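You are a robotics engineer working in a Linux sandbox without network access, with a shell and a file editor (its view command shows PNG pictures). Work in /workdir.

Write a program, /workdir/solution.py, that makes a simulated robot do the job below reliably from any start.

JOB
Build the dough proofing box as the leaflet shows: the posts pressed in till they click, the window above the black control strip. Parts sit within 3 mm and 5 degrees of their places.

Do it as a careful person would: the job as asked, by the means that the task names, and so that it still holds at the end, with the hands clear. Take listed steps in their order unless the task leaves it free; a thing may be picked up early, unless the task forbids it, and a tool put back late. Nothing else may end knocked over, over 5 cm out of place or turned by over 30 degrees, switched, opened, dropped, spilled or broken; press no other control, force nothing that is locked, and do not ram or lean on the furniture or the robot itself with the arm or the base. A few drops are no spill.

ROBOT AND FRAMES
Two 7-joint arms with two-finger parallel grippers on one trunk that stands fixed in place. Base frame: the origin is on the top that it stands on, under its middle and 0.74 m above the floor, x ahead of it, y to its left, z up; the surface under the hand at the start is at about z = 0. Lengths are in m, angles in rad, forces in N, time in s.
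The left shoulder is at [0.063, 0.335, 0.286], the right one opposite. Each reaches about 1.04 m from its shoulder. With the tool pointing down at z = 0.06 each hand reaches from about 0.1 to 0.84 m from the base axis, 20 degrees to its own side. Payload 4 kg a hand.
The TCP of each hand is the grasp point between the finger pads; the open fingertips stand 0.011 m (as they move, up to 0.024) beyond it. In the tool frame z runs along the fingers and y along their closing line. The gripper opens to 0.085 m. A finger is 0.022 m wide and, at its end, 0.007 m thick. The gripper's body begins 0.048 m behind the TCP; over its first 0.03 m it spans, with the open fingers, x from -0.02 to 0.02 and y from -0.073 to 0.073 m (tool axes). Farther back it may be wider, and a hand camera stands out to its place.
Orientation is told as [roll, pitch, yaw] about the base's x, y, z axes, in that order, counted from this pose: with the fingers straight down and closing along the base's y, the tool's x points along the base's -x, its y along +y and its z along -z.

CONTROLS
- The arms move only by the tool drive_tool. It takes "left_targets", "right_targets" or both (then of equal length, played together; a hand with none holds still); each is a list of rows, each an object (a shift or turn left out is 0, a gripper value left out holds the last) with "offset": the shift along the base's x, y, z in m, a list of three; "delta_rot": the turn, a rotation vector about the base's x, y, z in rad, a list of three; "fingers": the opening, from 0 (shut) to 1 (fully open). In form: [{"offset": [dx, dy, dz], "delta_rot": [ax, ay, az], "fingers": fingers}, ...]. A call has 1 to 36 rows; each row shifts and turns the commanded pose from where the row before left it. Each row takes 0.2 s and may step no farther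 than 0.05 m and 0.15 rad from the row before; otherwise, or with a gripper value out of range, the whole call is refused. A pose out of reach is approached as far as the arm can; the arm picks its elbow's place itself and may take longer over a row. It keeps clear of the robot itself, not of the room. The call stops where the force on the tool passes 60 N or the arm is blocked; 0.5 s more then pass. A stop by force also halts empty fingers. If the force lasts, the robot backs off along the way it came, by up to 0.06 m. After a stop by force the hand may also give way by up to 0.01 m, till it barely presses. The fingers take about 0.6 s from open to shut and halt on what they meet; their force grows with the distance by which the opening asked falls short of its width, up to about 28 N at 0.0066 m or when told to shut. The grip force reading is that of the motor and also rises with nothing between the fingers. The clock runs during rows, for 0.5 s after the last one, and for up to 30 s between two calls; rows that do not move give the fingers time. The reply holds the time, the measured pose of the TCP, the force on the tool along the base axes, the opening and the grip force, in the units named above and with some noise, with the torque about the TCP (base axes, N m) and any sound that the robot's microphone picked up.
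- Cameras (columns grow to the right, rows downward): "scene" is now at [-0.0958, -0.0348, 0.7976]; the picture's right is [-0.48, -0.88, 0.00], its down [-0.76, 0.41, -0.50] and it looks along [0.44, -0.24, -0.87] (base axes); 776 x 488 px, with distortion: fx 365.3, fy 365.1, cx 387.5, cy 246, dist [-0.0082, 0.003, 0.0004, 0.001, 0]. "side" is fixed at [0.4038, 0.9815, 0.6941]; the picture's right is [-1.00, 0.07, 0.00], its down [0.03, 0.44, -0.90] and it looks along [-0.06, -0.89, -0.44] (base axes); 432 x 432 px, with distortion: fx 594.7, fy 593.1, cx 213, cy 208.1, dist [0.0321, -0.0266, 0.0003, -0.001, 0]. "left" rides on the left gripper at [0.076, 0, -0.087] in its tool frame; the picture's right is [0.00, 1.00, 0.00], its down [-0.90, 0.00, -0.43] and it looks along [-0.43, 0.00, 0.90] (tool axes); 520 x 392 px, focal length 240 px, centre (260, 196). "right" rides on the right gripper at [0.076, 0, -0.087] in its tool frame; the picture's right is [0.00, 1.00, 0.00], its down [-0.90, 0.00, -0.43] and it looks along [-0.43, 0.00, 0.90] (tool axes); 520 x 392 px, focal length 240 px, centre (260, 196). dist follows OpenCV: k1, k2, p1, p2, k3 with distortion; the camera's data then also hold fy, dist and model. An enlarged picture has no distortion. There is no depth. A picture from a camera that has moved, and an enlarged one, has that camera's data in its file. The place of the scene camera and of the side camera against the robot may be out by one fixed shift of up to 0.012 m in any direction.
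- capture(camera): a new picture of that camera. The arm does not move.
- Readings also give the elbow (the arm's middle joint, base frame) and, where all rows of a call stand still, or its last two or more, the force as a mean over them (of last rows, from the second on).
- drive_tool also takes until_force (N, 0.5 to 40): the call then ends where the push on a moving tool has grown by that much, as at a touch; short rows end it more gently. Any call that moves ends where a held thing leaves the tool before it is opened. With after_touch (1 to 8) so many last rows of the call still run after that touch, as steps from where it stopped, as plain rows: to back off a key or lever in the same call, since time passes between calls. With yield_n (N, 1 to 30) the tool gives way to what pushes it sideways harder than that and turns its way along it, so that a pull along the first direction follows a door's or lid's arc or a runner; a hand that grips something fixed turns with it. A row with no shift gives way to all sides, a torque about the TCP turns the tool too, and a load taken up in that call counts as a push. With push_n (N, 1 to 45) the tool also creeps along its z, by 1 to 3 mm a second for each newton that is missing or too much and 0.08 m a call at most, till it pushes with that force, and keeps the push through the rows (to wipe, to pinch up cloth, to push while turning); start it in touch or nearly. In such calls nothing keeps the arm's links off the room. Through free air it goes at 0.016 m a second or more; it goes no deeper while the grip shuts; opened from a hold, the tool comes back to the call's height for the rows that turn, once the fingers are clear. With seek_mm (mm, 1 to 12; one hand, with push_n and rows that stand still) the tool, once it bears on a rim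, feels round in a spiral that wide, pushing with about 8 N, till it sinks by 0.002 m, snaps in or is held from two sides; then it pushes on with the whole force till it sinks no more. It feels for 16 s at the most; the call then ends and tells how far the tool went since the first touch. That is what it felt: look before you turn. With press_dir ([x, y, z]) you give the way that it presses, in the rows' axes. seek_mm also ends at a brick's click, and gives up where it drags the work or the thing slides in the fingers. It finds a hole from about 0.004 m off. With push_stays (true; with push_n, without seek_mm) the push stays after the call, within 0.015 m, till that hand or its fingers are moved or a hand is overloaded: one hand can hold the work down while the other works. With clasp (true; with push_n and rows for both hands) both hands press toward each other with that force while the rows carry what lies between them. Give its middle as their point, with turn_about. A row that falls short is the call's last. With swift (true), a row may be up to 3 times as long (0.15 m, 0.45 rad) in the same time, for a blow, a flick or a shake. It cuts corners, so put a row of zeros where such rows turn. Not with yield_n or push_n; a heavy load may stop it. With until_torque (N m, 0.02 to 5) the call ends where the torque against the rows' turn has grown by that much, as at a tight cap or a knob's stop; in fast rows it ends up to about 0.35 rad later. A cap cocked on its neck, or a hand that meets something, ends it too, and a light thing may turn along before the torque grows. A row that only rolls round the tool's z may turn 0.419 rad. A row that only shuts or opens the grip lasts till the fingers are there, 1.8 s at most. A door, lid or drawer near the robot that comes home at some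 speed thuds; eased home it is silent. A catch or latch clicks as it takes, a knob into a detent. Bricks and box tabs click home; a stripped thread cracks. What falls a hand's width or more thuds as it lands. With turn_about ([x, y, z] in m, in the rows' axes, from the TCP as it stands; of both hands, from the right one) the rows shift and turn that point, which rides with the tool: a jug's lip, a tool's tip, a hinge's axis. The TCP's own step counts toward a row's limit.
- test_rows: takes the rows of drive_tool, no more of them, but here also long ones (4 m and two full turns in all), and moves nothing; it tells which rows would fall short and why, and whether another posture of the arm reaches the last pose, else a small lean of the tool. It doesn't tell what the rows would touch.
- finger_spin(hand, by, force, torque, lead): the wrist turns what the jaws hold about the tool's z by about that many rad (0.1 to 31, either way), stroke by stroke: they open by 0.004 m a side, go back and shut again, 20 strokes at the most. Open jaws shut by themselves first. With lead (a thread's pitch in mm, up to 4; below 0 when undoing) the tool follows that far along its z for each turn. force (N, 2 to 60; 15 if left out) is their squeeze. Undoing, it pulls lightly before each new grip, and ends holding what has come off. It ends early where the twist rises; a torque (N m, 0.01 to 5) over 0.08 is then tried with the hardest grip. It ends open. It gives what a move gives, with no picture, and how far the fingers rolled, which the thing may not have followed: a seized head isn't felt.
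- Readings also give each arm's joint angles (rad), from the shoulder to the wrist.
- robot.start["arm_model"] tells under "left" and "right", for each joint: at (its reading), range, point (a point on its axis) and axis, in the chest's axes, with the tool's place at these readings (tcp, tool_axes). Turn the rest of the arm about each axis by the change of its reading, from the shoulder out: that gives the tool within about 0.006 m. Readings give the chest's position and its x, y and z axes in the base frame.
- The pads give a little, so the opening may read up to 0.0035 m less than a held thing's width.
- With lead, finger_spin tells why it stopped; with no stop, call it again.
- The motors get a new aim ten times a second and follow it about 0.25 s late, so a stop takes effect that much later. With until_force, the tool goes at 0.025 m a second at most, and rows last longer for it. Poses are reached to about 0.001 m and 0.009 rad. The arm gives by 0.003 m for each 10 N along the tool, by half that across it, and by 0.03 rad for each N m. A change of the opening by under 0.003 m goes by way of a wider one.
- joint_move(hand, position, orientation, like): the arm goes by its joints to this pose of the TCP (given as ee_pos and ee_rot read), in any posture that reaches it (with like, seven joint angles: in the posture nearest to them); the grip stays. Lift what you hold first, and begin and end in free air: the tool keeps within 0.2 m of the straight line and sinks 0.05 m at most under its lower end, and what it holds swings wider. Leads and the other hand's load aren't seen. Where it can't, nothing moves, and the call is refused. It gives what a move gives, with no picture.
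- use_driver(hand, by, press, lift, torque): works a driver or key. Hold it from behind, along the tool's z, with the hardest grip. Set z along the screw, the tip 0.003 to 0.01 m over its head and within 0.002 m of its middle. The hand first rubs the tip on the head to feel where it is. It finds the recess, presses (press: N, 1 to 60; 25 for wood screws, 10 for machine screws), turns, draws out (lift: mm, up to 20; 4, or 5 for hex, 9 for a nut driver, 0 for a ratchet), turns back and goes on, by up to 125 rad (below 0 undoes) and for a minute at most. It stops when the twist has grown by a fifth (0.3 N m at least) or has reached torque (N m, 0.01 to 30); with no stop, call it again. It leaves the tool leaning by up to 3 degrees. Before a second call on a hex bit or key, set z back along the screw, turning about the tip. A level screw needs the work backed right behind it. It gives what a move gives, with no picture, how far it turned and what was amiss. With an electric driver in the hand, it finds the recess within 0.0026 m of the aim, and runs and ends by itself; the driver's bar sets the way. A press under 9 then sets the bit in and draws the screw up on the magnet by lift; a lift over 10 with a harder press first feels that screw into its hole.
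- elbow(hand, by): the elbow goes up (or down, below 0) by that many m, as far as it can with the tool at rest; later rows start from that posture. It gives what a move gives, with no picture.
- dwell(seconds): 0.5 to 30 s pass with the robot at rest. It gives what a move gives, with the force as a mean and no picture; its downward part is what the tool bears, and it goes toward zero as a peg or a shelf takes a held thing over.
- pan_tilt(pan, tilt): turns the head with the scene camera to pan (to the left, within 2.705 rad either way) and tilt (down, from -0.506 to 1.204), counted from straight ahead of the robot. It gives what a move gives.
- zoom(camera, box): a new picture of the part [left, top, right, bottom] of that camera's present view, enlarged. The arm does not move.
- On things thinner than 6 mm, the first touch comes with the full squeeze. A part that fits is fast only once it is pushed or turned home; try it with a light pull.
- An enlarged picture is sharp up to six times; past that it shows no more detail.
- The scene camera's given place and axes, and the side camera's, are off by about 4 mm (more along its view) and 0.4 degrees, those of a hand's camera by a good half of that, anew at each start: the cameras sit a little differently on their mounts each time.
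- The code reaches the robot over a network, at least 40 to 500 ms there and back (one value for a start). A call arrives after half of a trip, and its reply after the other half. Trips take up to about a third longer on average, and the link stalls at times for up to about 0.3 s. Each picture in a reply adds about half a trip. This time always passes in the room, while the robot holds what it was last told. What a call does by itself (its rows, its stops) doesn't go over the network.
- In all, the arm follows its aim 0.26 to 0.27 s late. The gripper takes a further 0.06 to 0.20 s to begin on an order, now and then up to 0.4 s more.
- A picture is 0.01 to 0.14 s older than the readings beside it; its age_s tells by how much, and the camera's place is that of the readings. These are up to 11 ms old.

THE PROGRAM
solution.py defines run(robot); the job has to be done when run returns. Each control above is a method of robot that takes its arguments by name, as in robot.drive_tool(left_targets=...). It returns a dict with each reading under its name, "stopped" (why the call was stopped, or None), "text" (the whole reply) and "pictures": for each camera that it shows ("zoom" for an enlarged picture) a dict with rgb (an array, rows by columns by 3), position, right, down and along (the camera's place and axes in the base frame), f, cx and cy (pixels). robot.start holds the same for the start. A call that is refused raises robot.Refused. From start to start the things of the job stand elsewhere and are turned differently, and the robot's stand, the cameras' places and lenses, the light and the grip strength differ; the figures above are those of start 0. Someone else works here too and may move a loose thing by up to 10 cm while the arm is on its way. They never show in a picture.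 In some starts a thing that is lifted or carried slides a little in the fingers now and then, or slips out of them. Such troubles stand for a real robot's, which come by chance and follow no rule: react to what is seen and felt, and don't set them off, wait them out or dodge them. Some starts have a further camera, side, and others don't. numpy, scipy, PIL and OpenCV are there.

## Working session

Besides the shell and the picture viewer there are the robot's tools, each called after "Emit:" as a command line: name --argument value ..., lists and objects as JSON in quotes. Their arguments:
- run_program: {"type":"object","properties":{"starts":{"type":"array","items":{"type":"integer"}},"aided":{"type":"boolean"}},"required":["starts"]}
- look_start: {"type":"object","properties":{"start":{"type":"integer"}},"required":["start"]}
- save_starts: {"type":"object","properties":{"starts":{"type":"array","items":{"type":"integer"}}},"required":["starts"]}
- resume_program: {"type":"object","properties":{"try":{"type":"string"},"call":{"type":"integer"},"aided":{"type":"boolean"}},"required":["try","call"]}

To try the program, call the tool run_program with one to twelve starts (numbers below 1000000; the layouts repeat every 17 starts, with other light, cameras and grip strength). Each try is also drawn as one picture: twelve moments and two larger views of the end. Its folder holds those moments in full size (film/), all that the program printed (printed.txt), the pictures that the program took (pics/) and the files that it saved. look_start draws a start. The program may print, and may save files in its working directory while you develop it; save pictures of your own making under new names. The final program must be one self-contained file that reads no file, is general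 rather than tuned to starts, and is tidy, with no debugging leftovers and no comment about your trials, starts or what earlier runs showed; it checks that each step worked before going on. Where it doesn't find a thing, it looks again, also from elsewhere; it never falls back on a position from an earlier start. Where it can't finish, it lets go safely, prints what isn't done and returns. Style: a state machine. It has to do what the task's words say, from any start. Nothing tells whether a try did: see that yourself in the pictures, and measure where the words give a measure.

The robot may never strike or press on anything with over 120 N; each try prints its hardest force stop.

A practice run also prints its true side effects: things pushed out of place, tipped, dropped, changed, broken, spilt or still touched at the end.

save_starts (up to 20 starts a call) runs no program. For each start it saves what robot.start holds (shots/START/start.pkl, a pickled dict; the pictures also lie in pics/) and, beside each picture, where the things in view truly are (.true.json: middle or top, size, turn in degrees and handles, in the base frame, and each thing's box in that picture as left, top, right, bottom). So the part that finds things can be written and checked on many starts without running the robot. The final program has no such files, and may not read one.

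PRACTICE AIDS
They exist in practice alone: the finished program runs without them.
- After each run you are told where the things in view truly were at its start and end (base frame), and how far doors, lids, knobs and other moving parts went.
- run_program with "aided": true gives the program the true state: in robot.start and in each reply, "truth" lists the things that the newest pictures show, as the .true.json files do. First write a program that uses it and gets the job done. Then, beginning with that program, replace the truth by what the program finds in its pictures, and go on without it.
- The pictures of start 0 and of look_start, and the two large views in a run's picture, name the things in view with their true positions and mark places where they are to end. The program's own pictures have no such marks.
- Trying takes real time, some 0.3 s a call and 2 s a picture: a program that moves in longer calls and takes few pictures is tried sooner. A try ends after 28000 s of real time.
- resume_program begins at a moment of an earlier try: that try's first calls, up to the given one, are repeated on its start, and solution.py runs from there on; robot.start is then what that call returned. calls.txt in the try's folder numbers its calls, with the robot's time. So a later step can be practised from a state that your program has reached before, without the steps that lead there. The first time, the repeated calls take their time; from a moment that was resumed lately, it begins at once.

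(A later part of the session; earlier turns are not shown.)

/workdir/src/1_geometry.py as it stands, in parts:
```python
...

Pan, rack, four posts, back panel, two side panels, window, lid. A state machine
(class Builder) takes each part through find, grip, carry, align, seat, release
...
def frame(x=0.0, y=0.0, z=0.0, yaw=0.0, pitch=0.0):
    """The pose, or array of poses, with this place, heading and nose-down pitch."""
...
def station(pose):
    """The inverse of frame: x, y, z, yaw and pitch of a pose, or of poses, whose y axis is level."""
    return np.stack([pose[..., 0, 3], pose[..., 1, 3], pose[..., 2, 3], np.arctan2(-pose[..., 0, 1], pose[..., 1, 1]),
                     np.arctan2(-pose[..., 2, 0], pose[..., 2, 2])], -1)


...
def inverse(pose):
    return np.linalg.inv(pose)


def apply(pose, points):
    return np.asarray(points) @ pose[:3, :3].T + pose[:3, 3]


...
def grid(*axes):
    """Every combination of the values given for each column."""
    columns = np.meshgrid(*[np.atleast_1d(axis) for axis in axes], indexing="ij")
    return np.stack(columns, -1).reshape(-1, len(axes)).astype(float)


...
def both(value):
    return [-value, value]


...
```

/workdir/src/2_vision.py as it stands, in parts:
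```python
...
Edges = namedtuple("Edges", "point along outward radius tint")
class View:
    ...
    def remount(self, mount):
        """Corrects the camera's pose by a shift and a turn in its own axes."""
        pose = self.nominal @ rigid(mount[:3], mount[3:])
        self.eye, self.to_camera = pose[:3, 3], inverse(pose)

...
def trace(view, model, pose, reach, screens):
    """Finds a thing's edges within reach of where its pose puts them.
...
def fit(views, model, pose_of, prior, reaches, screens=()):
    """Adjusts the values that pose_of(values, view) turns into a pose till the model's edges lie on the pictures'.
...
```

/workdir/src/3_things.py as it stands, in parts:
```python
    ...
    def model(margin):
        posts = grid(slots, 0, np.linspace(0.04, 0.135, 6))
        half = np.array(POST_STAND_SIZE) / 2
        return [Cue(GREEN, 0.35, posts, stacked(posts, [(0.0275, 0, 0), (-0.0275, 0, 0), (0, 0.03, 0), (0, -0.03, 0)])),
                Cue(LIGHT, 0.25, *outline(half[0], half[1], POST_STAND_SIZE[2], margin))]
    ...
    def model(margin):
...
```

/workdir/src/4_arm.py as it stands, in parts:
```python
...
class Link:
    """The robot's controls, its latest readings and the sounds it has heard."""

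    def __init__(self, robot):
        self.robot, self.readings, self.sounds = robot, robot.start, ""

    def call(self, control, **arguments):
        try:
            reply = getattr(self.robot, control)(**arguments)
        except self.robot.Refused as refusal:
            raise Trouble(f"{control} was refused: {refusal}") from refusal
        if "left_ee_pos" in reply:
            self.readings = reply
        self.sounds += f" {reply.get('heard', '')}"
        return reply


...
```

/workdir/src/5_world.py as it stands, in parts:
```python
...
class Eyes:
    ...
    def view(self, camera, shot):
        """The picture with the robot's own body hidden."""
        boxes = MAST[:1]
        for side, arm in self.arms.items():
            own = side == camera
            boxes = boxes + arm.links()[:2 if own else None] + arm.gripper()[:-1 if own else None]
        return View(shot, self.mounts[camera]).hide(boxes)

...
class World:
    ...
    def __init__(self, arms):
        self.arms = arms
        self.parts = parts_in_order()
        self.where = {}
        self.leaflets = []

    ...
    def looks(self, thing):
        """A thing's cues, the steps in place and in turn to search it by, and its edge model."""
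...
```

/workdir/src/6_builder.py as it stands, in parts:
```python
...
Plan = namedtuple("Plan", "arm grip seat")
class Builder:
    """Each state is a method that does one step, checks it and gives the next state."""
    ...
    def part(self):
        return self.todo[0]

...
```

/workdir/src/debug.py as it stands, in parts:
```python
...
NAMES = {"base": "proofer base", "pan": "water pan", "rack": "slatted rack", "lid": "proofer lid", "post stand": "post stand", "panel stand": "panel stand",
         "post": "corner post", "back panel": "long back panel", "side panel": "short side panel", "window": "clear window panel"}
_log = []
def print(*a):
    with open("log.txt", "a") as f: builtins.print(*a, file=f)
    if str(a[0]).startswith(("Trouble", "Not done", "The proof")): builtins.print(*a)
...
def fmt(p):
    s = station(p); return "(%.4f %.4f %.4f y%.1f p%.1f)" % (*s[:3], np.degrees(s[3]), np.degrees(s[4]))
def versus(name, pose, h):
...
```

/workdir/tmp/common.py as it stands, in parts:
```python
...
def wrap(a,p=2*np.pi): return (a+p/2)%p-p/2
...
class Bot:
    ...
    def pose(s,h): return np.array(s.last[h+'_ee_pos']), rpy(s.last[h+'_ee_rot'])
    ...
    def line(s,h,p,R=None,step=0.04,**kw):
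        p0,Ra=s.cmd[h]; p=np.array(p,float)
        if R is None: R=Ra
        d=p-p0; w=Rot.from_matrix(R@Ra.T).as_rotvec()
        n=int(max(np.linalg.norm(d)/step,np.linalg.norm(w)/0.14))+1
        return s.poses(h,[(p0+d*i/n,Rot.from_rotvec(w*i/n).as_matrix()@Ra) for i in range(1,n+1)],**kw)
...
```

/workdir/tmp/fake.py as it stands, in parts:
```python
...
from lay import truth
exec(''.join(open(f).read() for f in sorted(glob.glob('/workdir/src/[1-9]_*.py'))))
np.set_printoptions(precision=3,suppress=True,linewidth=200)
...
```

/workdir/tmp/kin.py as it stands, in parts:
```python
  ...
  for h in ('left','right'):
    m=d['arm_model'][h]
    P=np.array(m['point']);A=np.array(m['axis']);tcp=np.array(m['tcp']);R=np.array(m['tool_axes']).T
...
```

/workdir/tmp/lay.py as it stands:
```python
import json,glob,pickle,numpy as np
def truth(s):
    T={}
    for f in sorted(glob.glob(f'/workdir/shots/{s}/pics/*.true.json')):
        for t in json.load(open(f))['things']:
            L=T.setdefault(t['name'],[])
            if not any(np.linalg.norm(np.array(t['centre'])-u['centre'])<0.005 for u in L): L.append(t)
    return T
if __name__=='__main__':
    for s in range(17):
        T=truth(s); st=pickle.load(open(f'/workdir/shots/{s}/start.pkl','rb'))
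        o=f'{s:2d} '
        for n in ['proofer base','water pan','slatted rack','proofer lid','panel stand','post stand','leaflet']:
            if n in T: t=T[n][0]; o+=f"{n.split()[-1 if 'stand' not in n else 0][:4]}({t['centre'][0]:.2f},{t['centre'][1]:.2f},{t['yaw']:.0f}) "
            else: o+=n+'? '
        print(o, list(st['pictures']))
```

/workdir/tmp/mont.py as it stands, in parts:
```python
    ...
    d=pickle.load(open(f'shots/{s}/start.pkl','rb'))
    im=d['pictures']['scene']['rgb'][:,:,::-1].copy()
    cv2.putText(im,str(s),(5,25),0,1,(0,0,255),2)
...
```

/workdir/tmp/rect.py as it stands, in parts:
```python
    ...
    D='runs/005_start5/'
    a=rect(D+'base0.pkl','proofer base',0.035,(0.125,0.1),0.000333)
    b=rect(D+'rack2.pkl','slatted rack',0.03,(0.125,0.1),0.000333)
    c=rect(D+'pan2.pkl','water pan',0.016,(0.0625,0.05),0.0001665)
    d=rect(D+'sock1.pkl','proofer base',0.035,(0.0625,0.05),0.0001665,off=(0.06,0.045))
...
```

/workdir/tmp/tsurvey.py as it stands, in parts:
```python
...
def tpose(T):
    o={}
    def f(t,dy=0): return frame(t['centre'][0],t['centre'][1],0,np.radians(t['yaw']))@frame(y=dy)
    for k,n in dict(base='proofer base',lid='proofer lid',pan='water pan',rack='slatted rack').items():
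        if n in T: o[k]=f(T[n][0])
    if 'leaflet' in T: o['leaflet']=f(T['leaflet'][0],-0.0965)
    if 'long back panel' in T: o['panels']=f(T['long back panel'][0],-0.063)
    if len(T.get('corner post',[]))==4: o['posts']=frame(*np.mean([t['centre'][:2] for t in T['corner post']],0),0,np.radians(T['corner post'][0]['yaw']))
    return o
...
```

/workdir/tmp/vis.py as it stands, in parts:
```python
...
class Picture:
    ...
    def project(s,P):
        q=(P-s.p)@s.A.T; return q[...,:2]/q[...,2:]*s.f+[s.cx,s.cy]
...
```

```bash
cd /workdir && cat > tmp/lib.py <<'EOF'
import sys,pickle,time,glob,copy,os
exec(''.join(open(f).read() for f in sorted(glob.glob('/workdir/src/[1-9]_*.py'))))
np.set_printoptions(precision=3,suppress=True,linewidth=200)
NAMES = {"base": "proofer base", "pan": "water pan", "rack": "slatted rack", "lid": "proofer lid", "post stand": "post stand", "panel stand": "panel stand",
         "post": "corner post", "back panel": "long back panel", "side panel": "short side panel", "window": "clear window panel"}
def fmt(p):
    s = station(p); return "(%.4f %.4f %.4f y%.1f p%.1f)" % (*s[:3], np.degrees(s[3]), np.degrees(s[4]))
def versus(T,name, pose, h):
    L = [t for t in T if t["name"] == NAMES[name.rstrip(" 1234")]]
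    if not L: return ""
    c = apply(pose, (0, 0, h / 2)); t = min(L, key=lambda t: np.linalg.norm(c - t["centre"]))
    e = (np.array(t["centre"]) - c) @ pose[:3, :3] * 1e3
    return " T-E(%.1f %.1f %.1f y%.1f tilt%d)" % (*e, wrap(t["yaw"] - np.degrees(station(pose)[3]), 90), t["tilt"])
class S: pass
def load(f):
    if not os.path.exists(f): f=sorted(glob.glob('/workdir/runs/'+f.replace(':','*/v')+'*.pkl'))[0]
    d=pickle.load(open(f,'rb')); s=S(); s.d=d; s.f=f
    d['shot']['rgb']=cv2.imdecode(d['shot']['rgb'],1)
    rb=S(); rb.start={**d['readings'],'arm_model':d['model'],'pictures':{}}
    s.b=b=Builder(rb); w=s.w=b.world; w.where=d['where']; w.leaflets=d['leaflets']
    for p,(h,o) in zip(w.parts,d['parts']): p.holder,p.offset=h,o
    b.eyes.mounts[d['camera']]=d['mount']; s.v=b.eyes.view(d['camera'],d['shot']); s.T=d['truth']
    s.part=([p for p in w.parts if p.name==d['part']] or [None])[0]
    if s.part: b.todo=w.parts[w.parts.index(s.part):]
    if d['plan']: b.plan=Plan(b.arms[d['plan'][0]],*d['plan'][1:3])
    return s
def canvas(s,k=2,mask=True):
    img=np.clip(s.v.rgb[:,:,::-1],0,255).astype('u1'); s.k=k
    img=cv2.resize(img,None,fx=k,fy=k,interpolation=cv2.INTER_CUBIC)
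    if mask:
        c,_=cv2.findContours(cv2.resize(s.v.hidden,None,fx=k,fy=k,interpolation=cv2.INTER_NEAREST),cv2.RETR_LIST,cv2.CHAIN_APPROX_SIMPLE); cv2.drawContours(img,c,-1,(255,0,255),1)
    cv2.putText(img,'/'.join(s.f.split('/')[-2:])[:-4],(3,14),0,0.5,(0,0,255),1); s.img=img; return img
def dots(s,pix,col,r=1):
    for p in pix:
        if np.isfinite(p).all() and np.abs(p).max()<9999: cv2.circle(s.img,tuple(np.round((p*s.k-0.5)*16).astype(int)),int(r*16),col,-1,cv2.LINE_AA,4)
def edges(s,model,pose,reach=0.003,screens=()):
    E=Edges(*map(np.concatenate,zip(*model(apply(inverse(pose),s.v.eye)))))
    dots(s,s.v.project(apply(pose,E.point)),(0,255,0),0.8)
    if reach: dots(s,trace(s.v,model,pose,reach,screens)[1],(0,0,255),0.8)
def wire(s,b,col=(255,128,0)):
    P=s.v.project(apply(b.pose,grid(both(1),both(1),both(1))*b.half))*s.k
    for i in range(8):
        for k in(1,2,4):
            if not i&k: cv2.line(s.img,tuple(np.clip(P[i],-9999,9999).astype(int)),tuple(np.clip(P[i|k],-9999,9999).astype(int)),col,1)
def tile(ims,cols,out='/workdir/tmp/a.png'):
    H=max(i.shape[0] for i in ims); W=max(i.shape[1] for i in ims); M=np.zeros(((len(ims)+cols-1)//cols*H,cols*W,3),np.uint8)
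    for k,i in enumerate(ims): r,c=divmod(k,cols); M[r*H:r*H+i.shape[0],c*W:c*W+i.shape[1]]=i
    cv2.imwrite(out,M)
def tpose(s,name):
    L=[t for t in s.T if t['name']==NAMES[name]]
    return L and frame(*L[0]['centre'][:2],0,np.radians(L[0]['yaw']))
EOF
cat > tmp/v.py <<'EOF'
# usage: v.py cols scale run:tag ...
exec(open('/workdir/tmp/lib.py').read())
ims=[]
for a in sys.argv[3:]:
    s=load(a); ims.append(canvas(s,float(sys.argv[2])))
tile(ims,int(sys.argv[1]))
EOF
cat > tmp/t.py <<'EOF'
exec(open('/workdir/tmp/lib.py').read())
ims=[]
for a,th in (('009_start9:013','base'),('009_start5:028','base'),('009_start5:030','pan'),('009_start5:032','pan')):
    s=load(a); canvas(s,1.7); p=tpose(s,th)
    if th=='base' and abs(wrap(station(p)[3]-station(s.w.where[th])[3]))>2: print('flip')
    edges(s,s.w.looks(th)[3],p); ims.append(s.img)
tile(ims,2)
EOF
python3 tmp/t.py; cat runs/009_start3/log.txt | head -40 | cut -c1-170;  cat runs/009_start15/log.txt | head -24 | cut -c1-170
```

```text
#0 t=0 real=0 SURVEY pan
    room True (0.7500 -0.6450 0.0000 y0.6 p0.0) ['(0.5337 -0.0292 0.0000 y-92.9 p0.0)', '(0.5369 0.8680 0.0000 y-91.4 p0.0)']
    room True (0.7450 -0.6550 0.0000 y0.0 p0.0) ['(0.5320 -0.0280 0.0000 y-92.9 p0.0)', '(0.5380 0.8720 0.0000 y-91.4 p0.0)']
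    #6 find base None 0.89 (0.3130 0.0230 0.0000 y8.6 p0.0) TRUE-EST(0.1 1.0 0.5 y-0.6 tilt0)
    #6 find post stand None 0.71 (0.4770 0.3030 0.0000 y-88.3 p0.0)
    #6 find panel stand None 0.54 NO
    #6 find lid None 0.89 (0.2875 -0.2625 0.0000 y-147.3 p0.0) TRUE-EST(-2.4 0.9 0.0 y0.3 tilt0)
    #6 find rack None 0.99 (0.5653 -0.3432 0.0000 y-9.5 p0.0) TRUE-EST(3.3 -3.2 0.0 y0.5 tilt0)
    #6 find pan None 0.94 (0.3185 -0.4867 0.0000 y-102.7 p0.0) TRUE-EST(-5.3 -2.7 0.0 y0.7 tilt0)
    #8 find panel stand None 0.31 NO
    #10 find panel stand None 0.36 NO
    #13 find panel stand None 0.38 NO
    #15 find panel stand None 0.36 NO
    #19 find panel stand None 0.56 (0.3350 0.2830 0.0000 y-72.6 p0.0) TRUE-EST(0.6 1.9 0.0 y-0.4 tilt0)
#19 t=61 real=94 CHOOSE pan
    plan right grip (0.0000 0.0000 0.0260 y0.0 p0.0) seat (0.0000 0.0000 0.0340 y-0.0 p-0.0) cost 2.42
#21 t=70 real=104 CALIBRATE pan
    #24 find base 0.025 0.91 (0.3120 0.0240 0.0000 y8.6 p0.0) TRUE-EST(1.0 -0.1 0.5 y-0.6 tilt0)
    #24 measure base 0.52/87 [ 1.5  0.7 -8.9]  TRUE-EST(-0.5 -0.8 0.5 y-0.1 tilt0) NO
    #25 find base None 0.72 (0.3130 0.0230 0.0000 y8.8 p0.0) TRUE-EST(0.2 1.0 0.5 y-0.8 tilt0)
    mount 0.52/87 [0. 0. 0. 0. 0. 0.]  TRUE-EST(0.2 1.0 0.5 y-0.8 tilt0)
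#25 t=76 real=115 CHOOSE pan
    plan right grip (0.0000 0.0000 0.0260 y0.0 p0.0) seat (0.0000 0.0000 0.0340 y-0.0 p-0.0) cost 1.72
#25 t=76 real=115 CALIBRATE pan
    #28 find base 0.025 0.91 (0.3120 0.0240 0.0000 y7.4 p0.0) TRUE-EST(1.0 -0.1 0.5 y0.6 tilt0)
    #28 measure base 0.52/86 [ 1.6  0.7 11.7]  TRUE-EST(-0.6 -0.8 0.5 y-0.1 tilt0) NO
    #29 find base None 0.72 (0.3130 0.0230 0.0000 y9.1 p0.0) TRUE-EST(0.2 1.0 0.5 y-1.1 tilt0)
    mount 0.52/86 [0. 0. 0. 0. 0. 0.]  TRUE-EST(0.2 1.0 0.5 y-1.1 tilt0)
#29 t=80 real=123 CHOOSE pan
    plan right grip (0.0000 0.0000 0.0260 y0.0 p0.0) seat (0.0000 0.0000 0.0340 y-0.0 p-0.0) cost 1.72
#29 t=80 real=123 CALIBRATE pan
    #32 find base 0.025 0.92 (0.3120 0.0240 0.0000 y7.6 p0.0) TRUE-EST(1.0 -0.1 0.5 y0.4 tilt0)
    #32 measure base 0.52/87 [1.5 0.6 7.5]  TRUE-EST(-0.5 -0.7 0.5 y-0.1 tilt0) NO
    #33 find base None 0.72 (0.3130 0.0230 0.0000 y9.3 p0.0) TRUE-EST(0.2 1.0 0.5 y-1.3 tilt0)
    mount 0.52/87 [0. 0. 0. 0. 0. 0.]  TRUE-EST(0.2 1.0 0.5 y-1.3 tilt0)
#33 t=85 real=132 CHOOSE pan
    plan right grip (0.0000 0.0000 0.0260 y0.0 p0.0) seat (0.0000 0.0000 0.0340 y-0.0 p-0.0) cost 1.71
#33 t=85 real=132 CALIBRATE pan
      #34 r (0.2932 0.0317 0.2169 y-22.5 p-0.1) F [-0.5, -0.4, -0.5] op 0.0853  [('left_mean force', [-0.2, -0.08, -0.04]), ('right_mean force', [-0.25, 0.14, 0.24])]
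    #36 find base 0.025 0.93 (0.3140 0.0240 0.0000 y7.9 p0.0) TRUE-EST(-1.0 0.1 0.5 y0.1 tilt0)
#0 t=0 real=0 SURVEY pan
    room True (0.7600 -0.7400 0.0000 y1.1 p0.0) ['(0.5536 -0.1830 0.0000 y-87.1 p0.0)', '(0.5407 0.7831 0.0000 y-90.0 p0.0)']
    room True (0.7550 -0.7450 0.0000 y0.6 p0.0) ['(0.5514 -0.1831 0.0000 y-87.1 p0.0)', '(0.5388 0.7799 0.0000 y-90.0 p0.0)']
    #7 find base None 0.80 (0.3467 -0.1110 0.0000 y-71.1 p0.0) TRUE-EST(0.1 0.3 0.5 y-0.9 tilt0)
    #7 find post stand None 0.81 (0.4819 0.1723 0.0000 y-92.6 p0.0)
    #7 find panel stand None 0.65 (0.3219 0.1628 0.0000 y-59.7 p0.0)
    #7 find lid None 0.77 (0.2665 -0.3923 0.0000 y-4.7 p0.0) TRUE-EST(-6.5 -0.2 0.0 y0.7 tilt0)
    #7 find rack None 0.95 (0.5920 -0.4962 0.0000 y-175.7 p0.0) TRUE-EST(9.4 5.1 0.0 y0.7 tilt0)
    #7 find pan None 0.63 (0.3320 -0.5635 0.0000 y-134.2 p0.0) TRUE-EST(5.2 -8.9 0.0 y1.2 tilt0)
#7 t=25 real=44 CHOOSE pan
    plan right grip (0.0000 0.0000 0.0260 y180.0 p0.0) seat (0.0000 0.0000 0.0340 y-0.0 p-0.0) cost 2.59
#7 t=25 real=44 CALIBRATE pan
    #10 find base 0.025 0.79 (0.3457 -0.1120 0.0000 y-72.6 p0.0) TRUE-EST(-0.6 1.5 0.5 y0.6 tilt0)
    #10 measure base 0.52/85 [-0.6 -0.3  7.3]  TRUE-EST(0.0 1.8 0.5 y0.2 tilt0) NO
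    #11 find base None 0.73 (0.3486 -0.1110 0.0000 y-72.3 p0.0) TRUE-EST(-0.5 -1.6 0.5 y0.3 tilt0)
    mount 0.52/85 [0. 0. 0. 0. 0. 0.]  TRUE-EST(-0.5 -1.6 0.5 y0.3 tilt0)
#11 t=39 real=61 CHOOSE pan
    plan right grip (0.0000 0.0000 0.0260 y180.0 p0.0) seat (0.0000 0.0000 0.0340 y-0.0 p-0.0) cost 1.88
#11 t=39 real=61 CALIBRATE pan
    #14 find base 0.025 0.79 (0.3476 -0.1120 0.0000 y-72.3 p0.0) TRUE-EST(-1.1 -0.3 0.5 y0.3 tilt0)
    #14 measure base 0.52/85 [-1.1 -2.   2.7]  TRUE-EST(-0.0 1.6 0.5 y0.2 tilt0) NO
    #15 find base None 0.72 (0.3486 -0.1110 0.0000 y-72.1 p0.0) TRUE-EST(-0.5 -1.5 0.5 y0.1 tilt0)
    mount 0.52/85 [0. 0. 0. 0. 0. 0.]  TRUE-EST(-0.5 -1.5 0.5 y0.1 tilt0)
#15 t=44 real=71 CHOOSE pan
```

View /workdir/tmp/a.png

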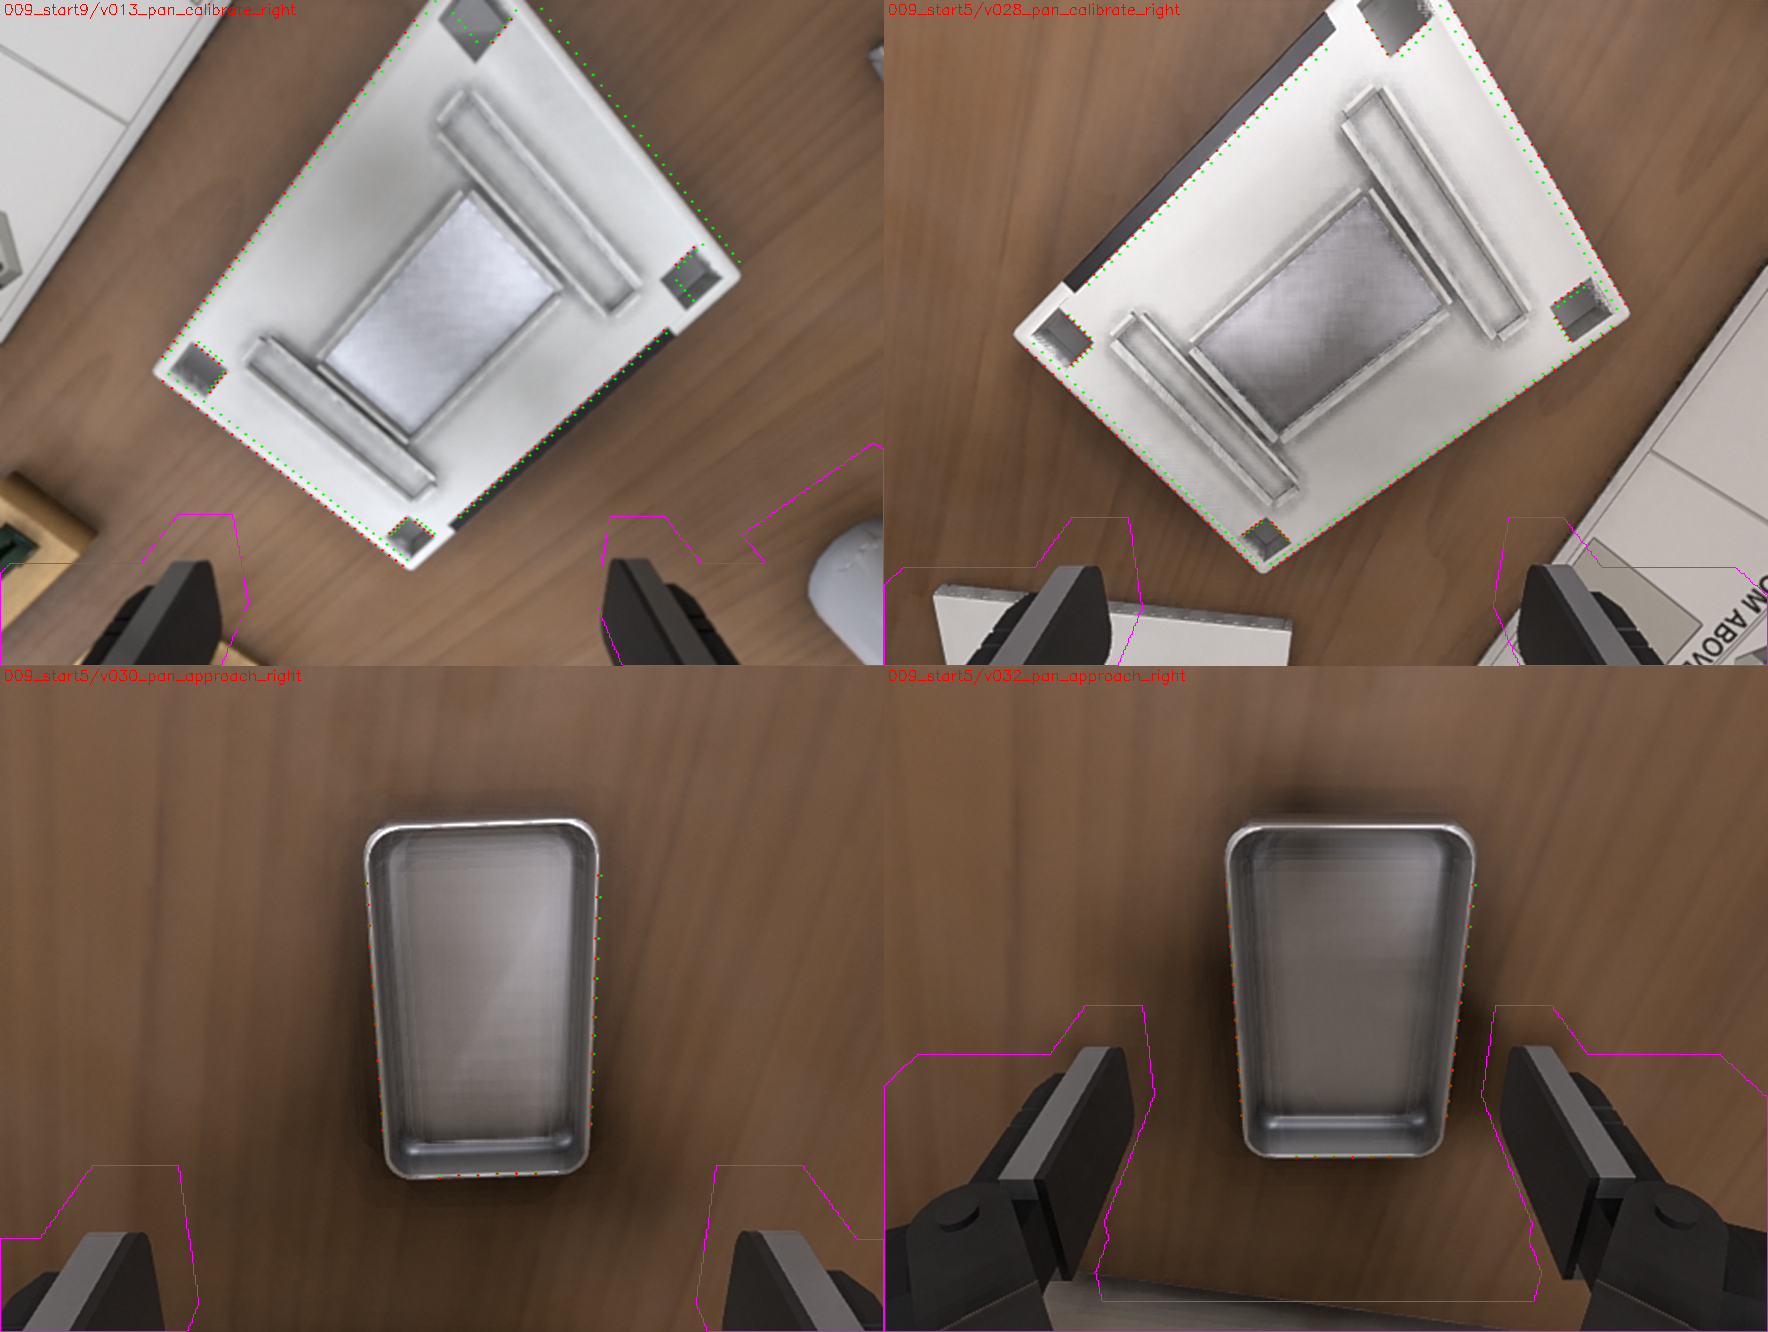

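```bash
cd /workdir && cat > tmp/t.py <<'EOF'
import sys; sys.path.insert(0,'/workdir/tmp')
from lay import truth
import numpy as np
print(truth(9)['proofer base'])
for s in range(34):
    T=truth(s); o='%2d'%s
    for n in ['proofer base','water pan','slatted rack','proofer lid','corner post','long back panel','short side panel','panel stand','post stand']:
        o+=' '+(','.join('%.0f'%(1e3*x) for x in T[n][0]['size']) if n in T else '-').ljust(12)
    print(o)
EOF
python3 tmp/t.py
```

```text
[{'name': 'proofer base', 'centre': [0.382, -0.241, 0.02], 'size': [0.224, 0.174, 0.039], 'yaw': -88.0, 'tilt': 0, 'foot_top_z': [0.0, 0.039], 'box': [4, 0, 214, 90]}]
 0 224,174,39   95,56,16     152,106,30   223,173,38   20,20,135    179,4,114    129,4,114    140,164,30   210,60,26   
 1 224,174,39   95,56,16     152,106,30   223,173,38   20,20,135    179,4,114    129,4,114    140,164,30   210,60,26   
 2 224,174,39   95,56,16     152,106,30   223,173,38   20,20,135    179,4,114    129,4,114    -            -           
 3 224,174,39   95,56,16     152,106,30   223,173,38   20,20,135    179,4,114    129,4,114    -            210,60,26   
 4 224,174,39   95,56,16     152,106,30   223,173,38   20,20,135    179,4,114    129,4,114    -            210,60,26   
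 5 224,174,39   95,56,16     152,106,30   223,173,38   20,20,135    179,4,114    129,4,114    -            210,60,26   
 6 224,174,39   95,56,16     152,106,30   223,173,38   20,20,135    179,4,114    129,4,114    -            210,60,26   
 7 224,174,39   95,56,16     152,106,30   223,173,38   20,20,135    179,4,114    129,4,114    -            -           
 8 224,174,39   95,56,16     152,106,30   223,173,38   20,20,135    179,4,114    129,4,114    -            210,60,26   
 9 224,174,39   95,56,16     152,106,30   223,173,38   20,20,135    179,4,114    129,4,114    140,164,30   210,60,26   
10 224,174,39   95,56,16     152,106,30   223,173,38   20,20,135    179,4,114    129,4,114    -            210,60,26   
11 224,174,39   95,56,16     152,106,30   223,173,38   20,20,135    179,4,114    129,4,114    140,164,30   210,60,26   
12 224,174,39   95,56,16     152,106,30   223,173,38   20,20,135    179,4,114    129,4,114    -            -           
13 224,174,39   95,56,16     152,106,30   223,173,38   20,20,135    179,4,114    129,4,114    140,164,30   210,60,26   
14 224,174,39   95,56,16     152,106,30   223,173,38   20,20,135    179,4,114    129,4,114    -            -           
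15 224,174,39   95,56,16     152,106,30   223,173,38   20,20,135    179,4,114    129,4,114    140,164,30   210,60,26   
16 224,174,39   95,56,16     152,106,30   223,173,38   20,20,135    179,4,114    129,4,114    140,164,30   210,60,26   
17 224,174,39   95,56,16     152,106,30   223,173,38   20,20,135    179,4,114    129,4,114    140,164,30   210,60,26   
18 224,174,39   95,56,16     152,106,30   223,173,38   20,20,135    179,4,114    129,4,114    140,164,30   210,60,26   
19 224,174,39   95,56,16     152,106,30   223,173,38   20,20,135    179,4,114    129,4,114    140,164,30   210,60,26   
20 224,174,39   95,56,16     152,106,30   223,173,38   20,20,135    179,4,114    129,4,114    140,164,30   210,60,26   
21 224,174,39   95,56,16     152,106,30   223,173,38   20,20,135    179,4,114    129,4,114    -            210,60,26   
22 224,174,39   95,56,16     152,106,30   223,173,38   20,20,135    179,4,114    129,4,114    140,164,30   210,60,26   
23 224,174,39   95,56,16     152,106,30   223,173,38   20,20,135    179,4,114    129,4,114    -            210,60,26   
24 224,174,39   95,56,16     152,106,30   223,173,38   20,20,135    179,4,114    129,4,114    -            210,60,26   
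25 224,174,39   95,56,16     152,106,30   223,173,38   20,20,135    179,4,114    129,4,114    140,164,30   210,60,26   
26 224,174,39   95,56,16     152,106,30   223,173,38   20,20,135    179,4,114    129,4,114    140,164,30   210,60,26   
27 224,174,39   95,56,16     152,106,30   223,173,38   20,20,135    179,4,114    129,4,114    -            210,60,26   
28 224,174,39   95,56,16     152,106,30   223,173,38   20,20,135    179,4,114    129,4,114    140,164,30   210,60,26   
29 224,174,39   95,56,16     152,106,30   223,173,38   20,20,135    179,4,114    129,4,114    -            -           
30 224,174,39   95,56,16     152,106,30   223,173,38   20,20,135    179,4,114    129,4,114    -            210,60,26   
31 224,174,39   95,56,16     152,106,30   223,173,38   20,20,135    179,4,114    129,4,114    -            -           
32 224,174,39   95,56,16     152,106,30   223,173,38   20,20,135    179,4,114    129,4,114    140,164,30   210,60,26   
33 224,174,39   95,56,16     152,106,30   223,173,38   20,20,135    179,4,114    129,4,114    140,164,30   210,60,26   
```

```bash
cd /workdir && cat > tmp/t.py <<'EOF'
exec(open('/workdir/tmp/lib.py').read())
for a in ('009_start9:013','009_start9:017','009_start3:024','009_start15:010','009_start5:021','009_start5:028','009_start5:030'):
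    s=load(a); print(a,{k:(v if k!='rgb' else v.shape) for k,v in s.d['shot'].items()}); print('   ',np.round(apply(inverse(s.b.arms['right'].pose),s.v.eye),4), s.d['readings']['right_ee_pos'])
for n in range(0,34):
    st=pickle.load(open(f'shots/{n}/start.pkl','rb')); print(n,[(c,p['rgb'].shape[:2],p['f'],p['cx'],p['cy'],p.get('dist') is not None) for c,p in st['pictures'].items() if c!='side'])
EOF
python3 tmp/t.py | cut -c1-420
```

```text
009_start9:013 {'position': array([ 0.426, -0.272,  0.305]), 'right': array([-0.705, -0.709, -0.004]), 'down': array([-0.64 ,  0.633,  0.436]), 'along': array([-0.307,  0.309, -0.9  ]), 'f': 341.5, 'cx': 247.2, 'cy': 278.5, 'age_s': 0.019, 'rgb': (392, 520, 3)}
    [0.075 0.    0.088] [0.3725, -0.2188, 0.2178]
009_start9:017 {'position': array([ 0.423, -0.272,  0.304]), 'right': array([-0.705, -0.709,  0.004]), 'down': array([-0.639,  0.637,  0.432]), 'along': array([-0.309,  0.302, -0.902]), 'f': 342.4, 'cx': 252.2, 'cy': 279.2, 'age_s': 0.048, 'rgb': (392, 520, 3)}
    [0.075 0.    0.087] [0.3696, -0.2188, 0.2171]
009_start3:024 {'position': array([0.364, 0.001, 0.305]), 'right': array([-0.383, -0.924, -0.005]), 'down': array([-0.833,  0.344,  0.433]), 'along': array([-0.398,  0.17 , -0.901]), 'f': 342.4, 'cx': 283.5, 'cy': 279.2, 'age_s': 0.051, 'rgb': (392, 520, 3)}
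    [ 0.076 -0.001  0.088] [0.2944, 0.0304, 0.2178]
009_start15:010 {'position': array([ 0.396, -0.131,  0.304]), 'right': array([-0.383, -0.924,  0.001]), 'down': array([-0.833,  0.346,  0.432]), 'along': array([-0.4  ,  0.164, -0.902]), 'f': 343.9, 'cx': 256.4, 'cy': 280.4, 'age_s': 0.053, 'rgb': (392, 520, 3)}
    [ 0.075 -0.     0.087] [0.3267, -0.1024, 0.2171]
009_start5:021 {'position': array([ 0.399, -0.031,  0.307]), 'right': array([-0.387, -0.922,  0.   ]), 'down': array([-0.834,  0.35 ,  0.427]), 'along': array([-0.394,  0.165, -0.904]), 'f': 372.0, 'cx': 244.5, 'cy': 303.3, 'age_s': 0.038, 'rgb': (392, 520, 3)}
    [ 0.076 -0.001  0.088] [0.3293, -0.0013, 0.2194]
009_start5:028 {'position': array([0.338, 0.034, 0.304]), 'right': array([ 0.922,  0.387, -0.01 ]), 'down': array([ 0.353, -0.829,  0.433]), 'along': array([ 0.159, -0.403, -0.901]), 'f': 344.3, 'cx': 253.6, 'cy': 280.8, 'age_s': 0.048, 'rgb': (392, 520, 3)}
    [0.075 0.001 0.088] [0.3664, -0.0354, 0.2166]
009_start5:030 {'position': array([ 0.345, -0.44 ,  0.233]), 'right': array([0.985, 0.173, 0.003]), 'down': array([ 0.156, -0.89 ,  0.428]), 'along': array([ 0.076, -0.422, -0.904]), 'f': 526.4, 'cx': 261.1, 'cy': 260.6, 'age_s': 0.025, 'rgb': (392, 520, 3)}
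    [0.074 0.001 0.087] [0.3594, -0.5134, 0.1451]
0 [('scene', (488, 776), 365.3, 387.5, 246.0, True), ('right', (392, 520), 240.3, 260.0, 196.0, False), ('left', (392, 520), 240.3, 260.0, 196.0, False)]
1 [('scene', (488, 776), 361.0, 387.5, 246.0, True), ('right', (392, 520), 240.3, 260.0, 196.0, False), ('left', (392, 520), 240.3, 260.0, 196.0, False)]
2 [('scene', (488, 776), 327.9, 387.5, 246.0, True), ('right', (392, 520), 240.3, 260.0, 196.0, False), ('left', (392, 520), 240.3, 260.0, 196.0, False)]
3 [('scene', (488, 776), 296.8, 387.5, 246.0, True), ('right', (392, 520), 240.3, 260.0, 196.0, False), ('left', (392, 520), 240.3, 260.0, 196.0, False)]
4 [('scene', (488, 776), 321.1, 387.5, 246.0, True), ('right', (392, 520), 240.3, 260.0, 196.0, False), ('left', (392, 520), 240.3, 260.0, 196.0, False)]
5 [('scene', (488, 776), 350.1, 387.5, 246.0, True), ('right', (392, 520), 240.3, 260.0, 196.0, False), ('left', (392, 520), 240.3, 260.0, 196.0, False)]
6 [('scene', (488, 776), 307.1, 387.5, 246.0, True), ('right', (392, 520), 240.3, 260.0, 196.0, False), ('left', (392, 520), 240.3, 260.0, 196.0, False)]
7 [('scene', (488, 776), 411.6, 387.5, 246.0, True), ('right', (392, 520), 240.3, 260.0, 196.0, False), ('left', (392, 520), 240.3, 260.0, 196.0, False)]
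8 [('scene', (488, 776), 352.3, 387.5, 246.0, True), ('right', (392, 520), 240.3, 260.0, 196.0, False), ('left', (392, 520), 240.3, 260.0, 196.0, False)]
9 [('scene', (488, 776), 409.3, 387.5, 246.0, True), ('right', (392, 520), 240.3, 260.0, 196.0, False), ('left', (392, 520), 240.3, 260.0, 196.0, False)]
10 [('scene', (488, 776), 317.5, 387.5, 246.0, True), ('right', (392, 520), 240.3, 260.0, 196.0, False), ('left', (392, 520), 240.3, 260.0, 196.0, False)]
11 [('scene', (488, 776), 393.0, 387.5, 246.0, True), ('right', (392, 520), 240.3, 260.0, 196.0, False), ('left', (392, 520), 240.3, 260.0, 196.0, False)]
12 [('scene', (488, 776), 393.5, 387.5, 246.0, True), ('right', (392, 520), 240.3, 260.0, 196.0, False), ('left', (392, 520), 240.3, 260.0, 196.0, False)]
13 [('scene', (488, 776), 318.4, 387.5, 246.0, True), ('right', (392, 520), 240.3, 260.0, 196.0, False), ('left', (392, 520), 240.3, 260.0, 196.0, False)]
14 [('scene', (488, 776), 403.7, 387.5, 246.0, True), ('right', (392, 520), 240.3, 260.0, 196.0, False), ('left', (392, 520), 240.3, 260.0, 196.0, False)]
15 [('scene', (488, 776), 375.1, 387.5, 246.0, True), ('right', (392, 520), 240.3, 260.0, 196.0, False), ('left', (392, 520), 240.3, 260.0, 196.0, False)]
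16 [('scene', (488, 776), 307.1, 387.5, 246.0, True), ('right', (392, 520), 240.3, 260.0, 196.0, False), ('left', (392, 520), 240.3, 260.0, 196.0, False)]
17 [('scene', (488, 776), 332.3, 387.5, 246.0, True), ('right', (392, 520), 240.3, 260.0, 196.0, False), ('left', (392, 520), 240.3, 260.0, 196.0, False)]
18 [('scene', (488, 776), 358.6, 387.5, 246.0, True), ('right', (392, 520), 240.3, 260.0, 196.0, False), ('left', (392, 520), 240.3, 260.0, 196.0, False)]
19 [('scene', (488, 776), 341.5, 387.5, 246.0, True), ('right', (392, 520), 240.3, 260.0, 196.0, False), ('left', (392, 520), 240.3, 260.0, 196.0, False)]
20 [('scene', (488, 776), 312.5, 387.5, 246.0, True), ('right', (392, 520), 240.3, 260.0, 196.0, False), ('left', (392, 520), 240.3, 260.0, 196.0, False)]
21 [('scene', (488, 776), 333.9, 387.5, 246.0, True), ('right', (392, 520), 240.3, 260.0, 196.0, False), ('left', (392, 520), 240.3, 260.0, 196.0, False)]
22 [('scene', (488, 776), 410.5, 387.5, 246.0, True), ('right', (392, 520), 240.3, 260.0, 196.0, False), ('left', (392, 520), 240.3, 260.0, 196.0, False)]
23 [('scene', (488, 776), 348.4, 387.5, 246.0, True), ('right', (392, 520), 240.3, 260.0, 196.0, False), ('left', (392, 520), 240.3, 260.0, 196.0, False)]
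24 [('scene', (488, 776), 333.8, 387.5, 246.0, True), ('right', (392, 520), 240.3, 260.0, 196.0, False), ('left', (392, 520), 240.3, 260.0, 196.0, False)]
25 [('scene', (488, 776), 387.4, 387.5, 246.0, True), ('right', (392, 520), 240.3, 260.0, 196.0, False), ('left', (392, 520), 240.3, 260.0, 196.0, False)]
26 [('scene', (488, 776), 333.6, 387.5, 246.0, True), ('right', (392, 520), 240.3, 260.0, 196.0, False), ('left', (392, 520), 240.3, 260.0, 196.0, False)]
27 [('scene', (488, 776), 323.6, 387.5, 246.0, True), ('right', (392, 520), 240.3, 260.0, 196.0, False), ('left', (392, 520), 240.3, 260.0, 196.0, False)]
28 [('scene', (488, 776), 351.3, 387.5, 246.0, True), ('right', (392, 520), 240.3, 260.0, 196.0, False), ('left', (392, 520), 240.3, 260.0, 196.0, False)]
29 [('scene', (488, 776), 354.8, 387.5, 246.0, True), ('right', (392, 520), 240.3, 260.0, 196.0, False), ('left', (392, 520), 240.3, 260.0, 196.0, False)]
30 [('scene', (488, 776), 373.1, 387.5, 246.0, True), ('right', (392, 520), 240.3, 260.0, 196.0, False), ('left', (392, 520), 240.3, 260.0, 196.0, False)]
31 [('scene', (488, 776), 351.2, 387.5, 246.0, True), ('right', (392, 520), 240.3, 260.0, 196.0, False), ('left', (392, 520), 240.3, 260.0, 196.0, False)]
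32 [('scene', (488, 776), 358.3, 387.5, 246.0, True), ('right', (392, 520), 240.3, 260.0, 196.0, False), ('left', (392, 520), 240.3, 260.0, 196.0, False)]
33 [('scene', (488, 776), 308.7, 387.5, 246.0, True), ('right', (392, 520), 240.3, 260.0, 196.0, False), ('left', (392, 520), 240.3, 260.0, 196.0, False)]
```

```bash
cd /workdir && cat > tmp/t.py <<'EOF'
exec(open('/workdir/tmp/lib.py').read())
ims=[]
for a in ('009_start9:013','009_start9:017','009_start3:024','009_start15:010','009_start5:021','009_start5:028'):
    s=load(a); p=tpose(s,'base'); f0=s.v.focal
    def mounted(v,view):
        view.remount(v[:6]); view.focal=f0*(1+v[6]); return p
    for fp in (1e-6,0.02):
        r=fit([s.v],base_edges,mounted,[0.005]*3+[0.006]*3+[fp],(0.012,0.008,0.004,0.002,0.001))
        print(a,r.support,r.count,r.values*1e3)
    canvas(s,1.25); edges(s,base_edges,p); ims.append(s.img)
tile(ims,3)
EOF
python3 tmp/t.py
```

```text
009_start9:013 1.0 165 [ 2.766 -0.35  -6.101  1.828 -1.489  1.81   0.   ]
009_start9:013 1.0 165 [ 2.766 -0.348 -6.108  1.835 -1.487  1.807  0.033]
009_start9:017 1.0 164 [ 2.82  -0.176 -6.337  2.249 -1.265  2.029 -0.   ]
009_start9:017 1.0 164 [ 2.825 -0.142 -6.189  2.373 -1.272  2.006 -0.554]
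009_start3:024 1.0 167 [-0.357 -0.33   2.374  2.037  0.143  2.491  0.   ]
009_start3:024 1.0 167 [-0.082 -0.825 -0.249  0.097 -0.712  2.214 10.306]
009_start15:010 1.0 165 [-0.312 -1.393 -2.621 -4.904 -2.321 -4.608 -0.   ]
009_start15:010 1.0 165 [-0.344 -1.316 -2.473 -4.645 -2.235 -4.564 -0.524]
009_start5:021 1.0 174 [ 0.36   0.202  1.03  -1.353 -3.767  6.083  0.   ]
009_start5:021 1.0 174 [ 0.298  0.106  0.625 -1.723 -3.589  6.176  1.509]
009_start5:028 1.0 169 [ 0.895  0.907  1.618  0.537 -1.538  6.935  0.   ]
009_start5:028 1.0 169 [ 0.887  0.787  1.08   0.087 -1.516  6.952  2.06 ]
```

View /workdir/tmp/a.png

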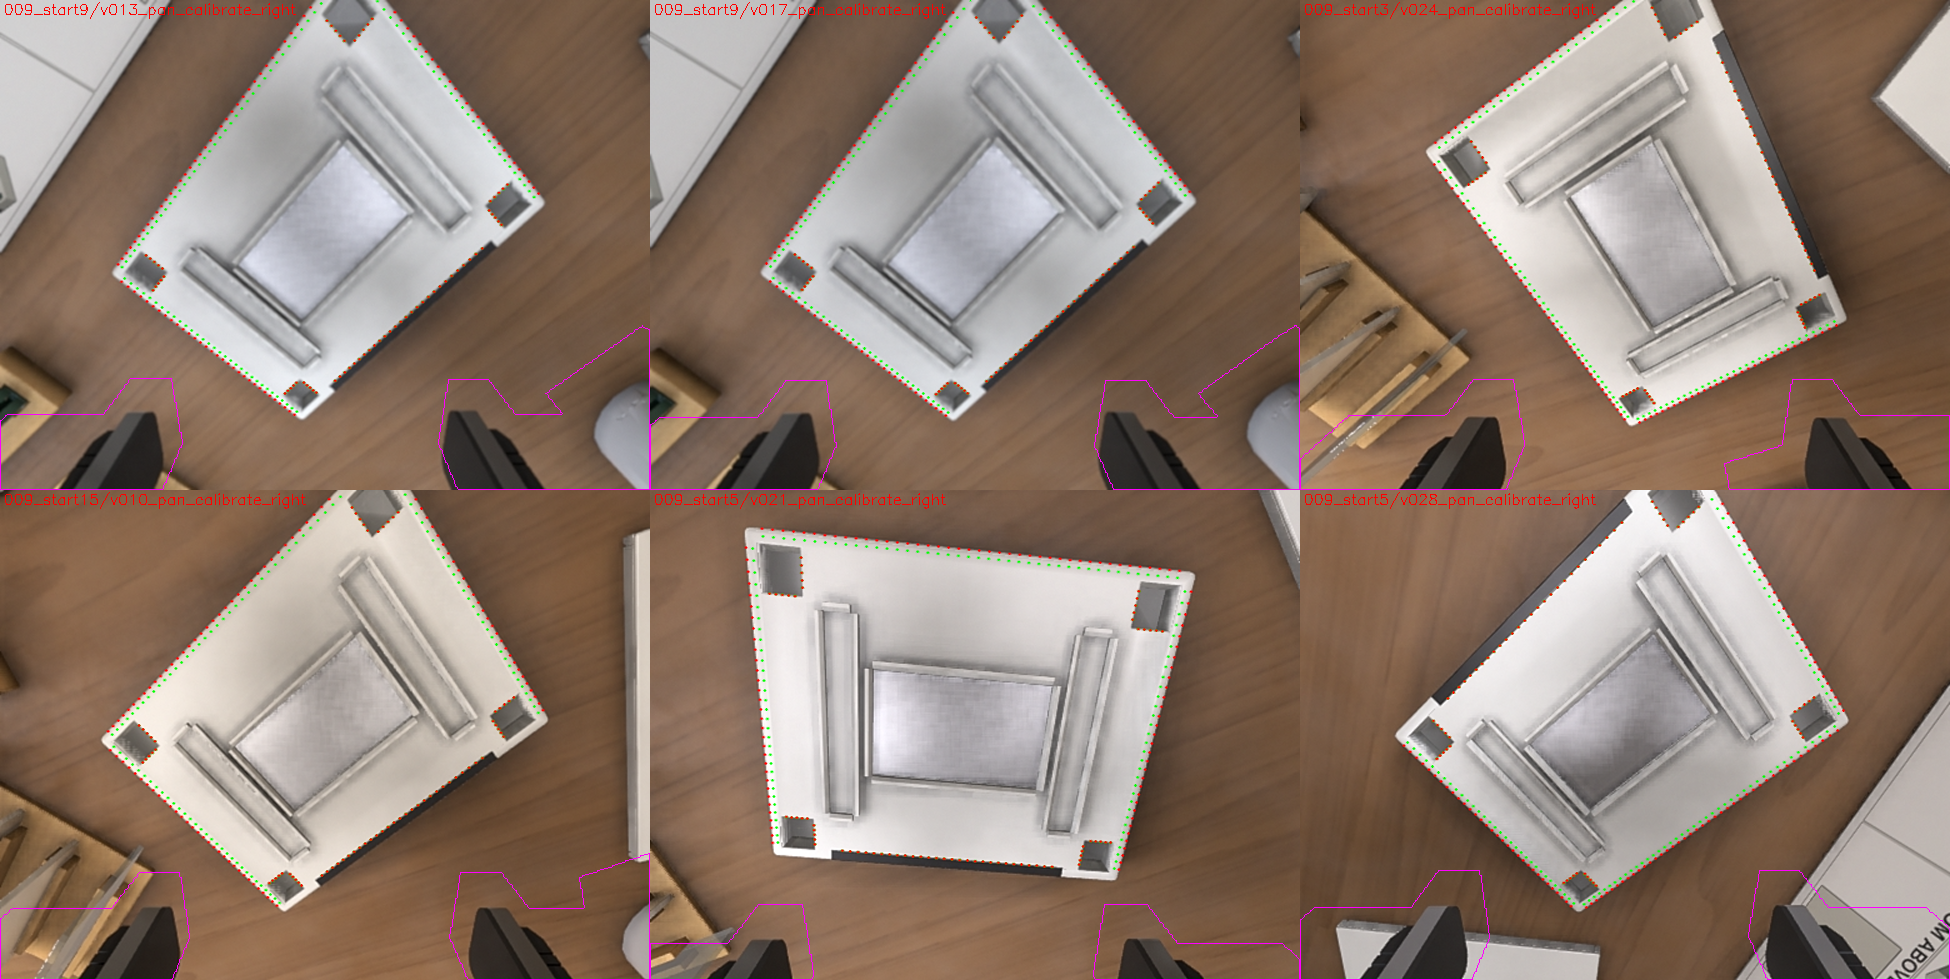

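```bash
cd /workdir && ls runs/009_start5 | tr '\n' ' ' && cat > tmp/t.py <<'EOF'
exec(open('/workdir/tmp/lib.py').read())
ims=[]
for a in ('040','044','056','066','071','080'):
    s=load('009_start5:'+a); canvas(s,1.25); p=s.w.pose(s.part); edges(s,s.part.kind.edges,p,0.005); ims.append(s.img)
tile(ims,3)
EOF
python3 tmp/t.py
```

```text
calls.txt film.png log.txt printed.txt solution.py v000_pan_survey_scene.pkl v004_pan_survey_scene.pkl v005_pan_survey_scene.pkl v007_pan_survey_right.pkl v009_pan_survey_right.pkl v012_pan_survey_right.pkl v014_pan_survey_right.pkl v017_pan_survey_left.pkl v021_pan_calibrate_right.pkl v024_pan_calibrate_right.pkl v028_pan_calibrate_right.pkl v030_pan_approach_right.pkl v032_pan_approach_right.pkl v040_pan_carry_right.pkl v042_pan_carry_right.pkl v044_pan_align_right.pkl v045_pan_align_scene.pkl v052_pan_check_right.pkl v056_rack_approach_right.pkl v058_rack_approach_right.pkl v066_rack_carry_right.pkl v069_rack_carry_right.pkl v071_rack_align_right.pkl v072_rack_align_scene.pkl v078_rack_carry_right.pkl v080_rack_carry_right.pkl 
```

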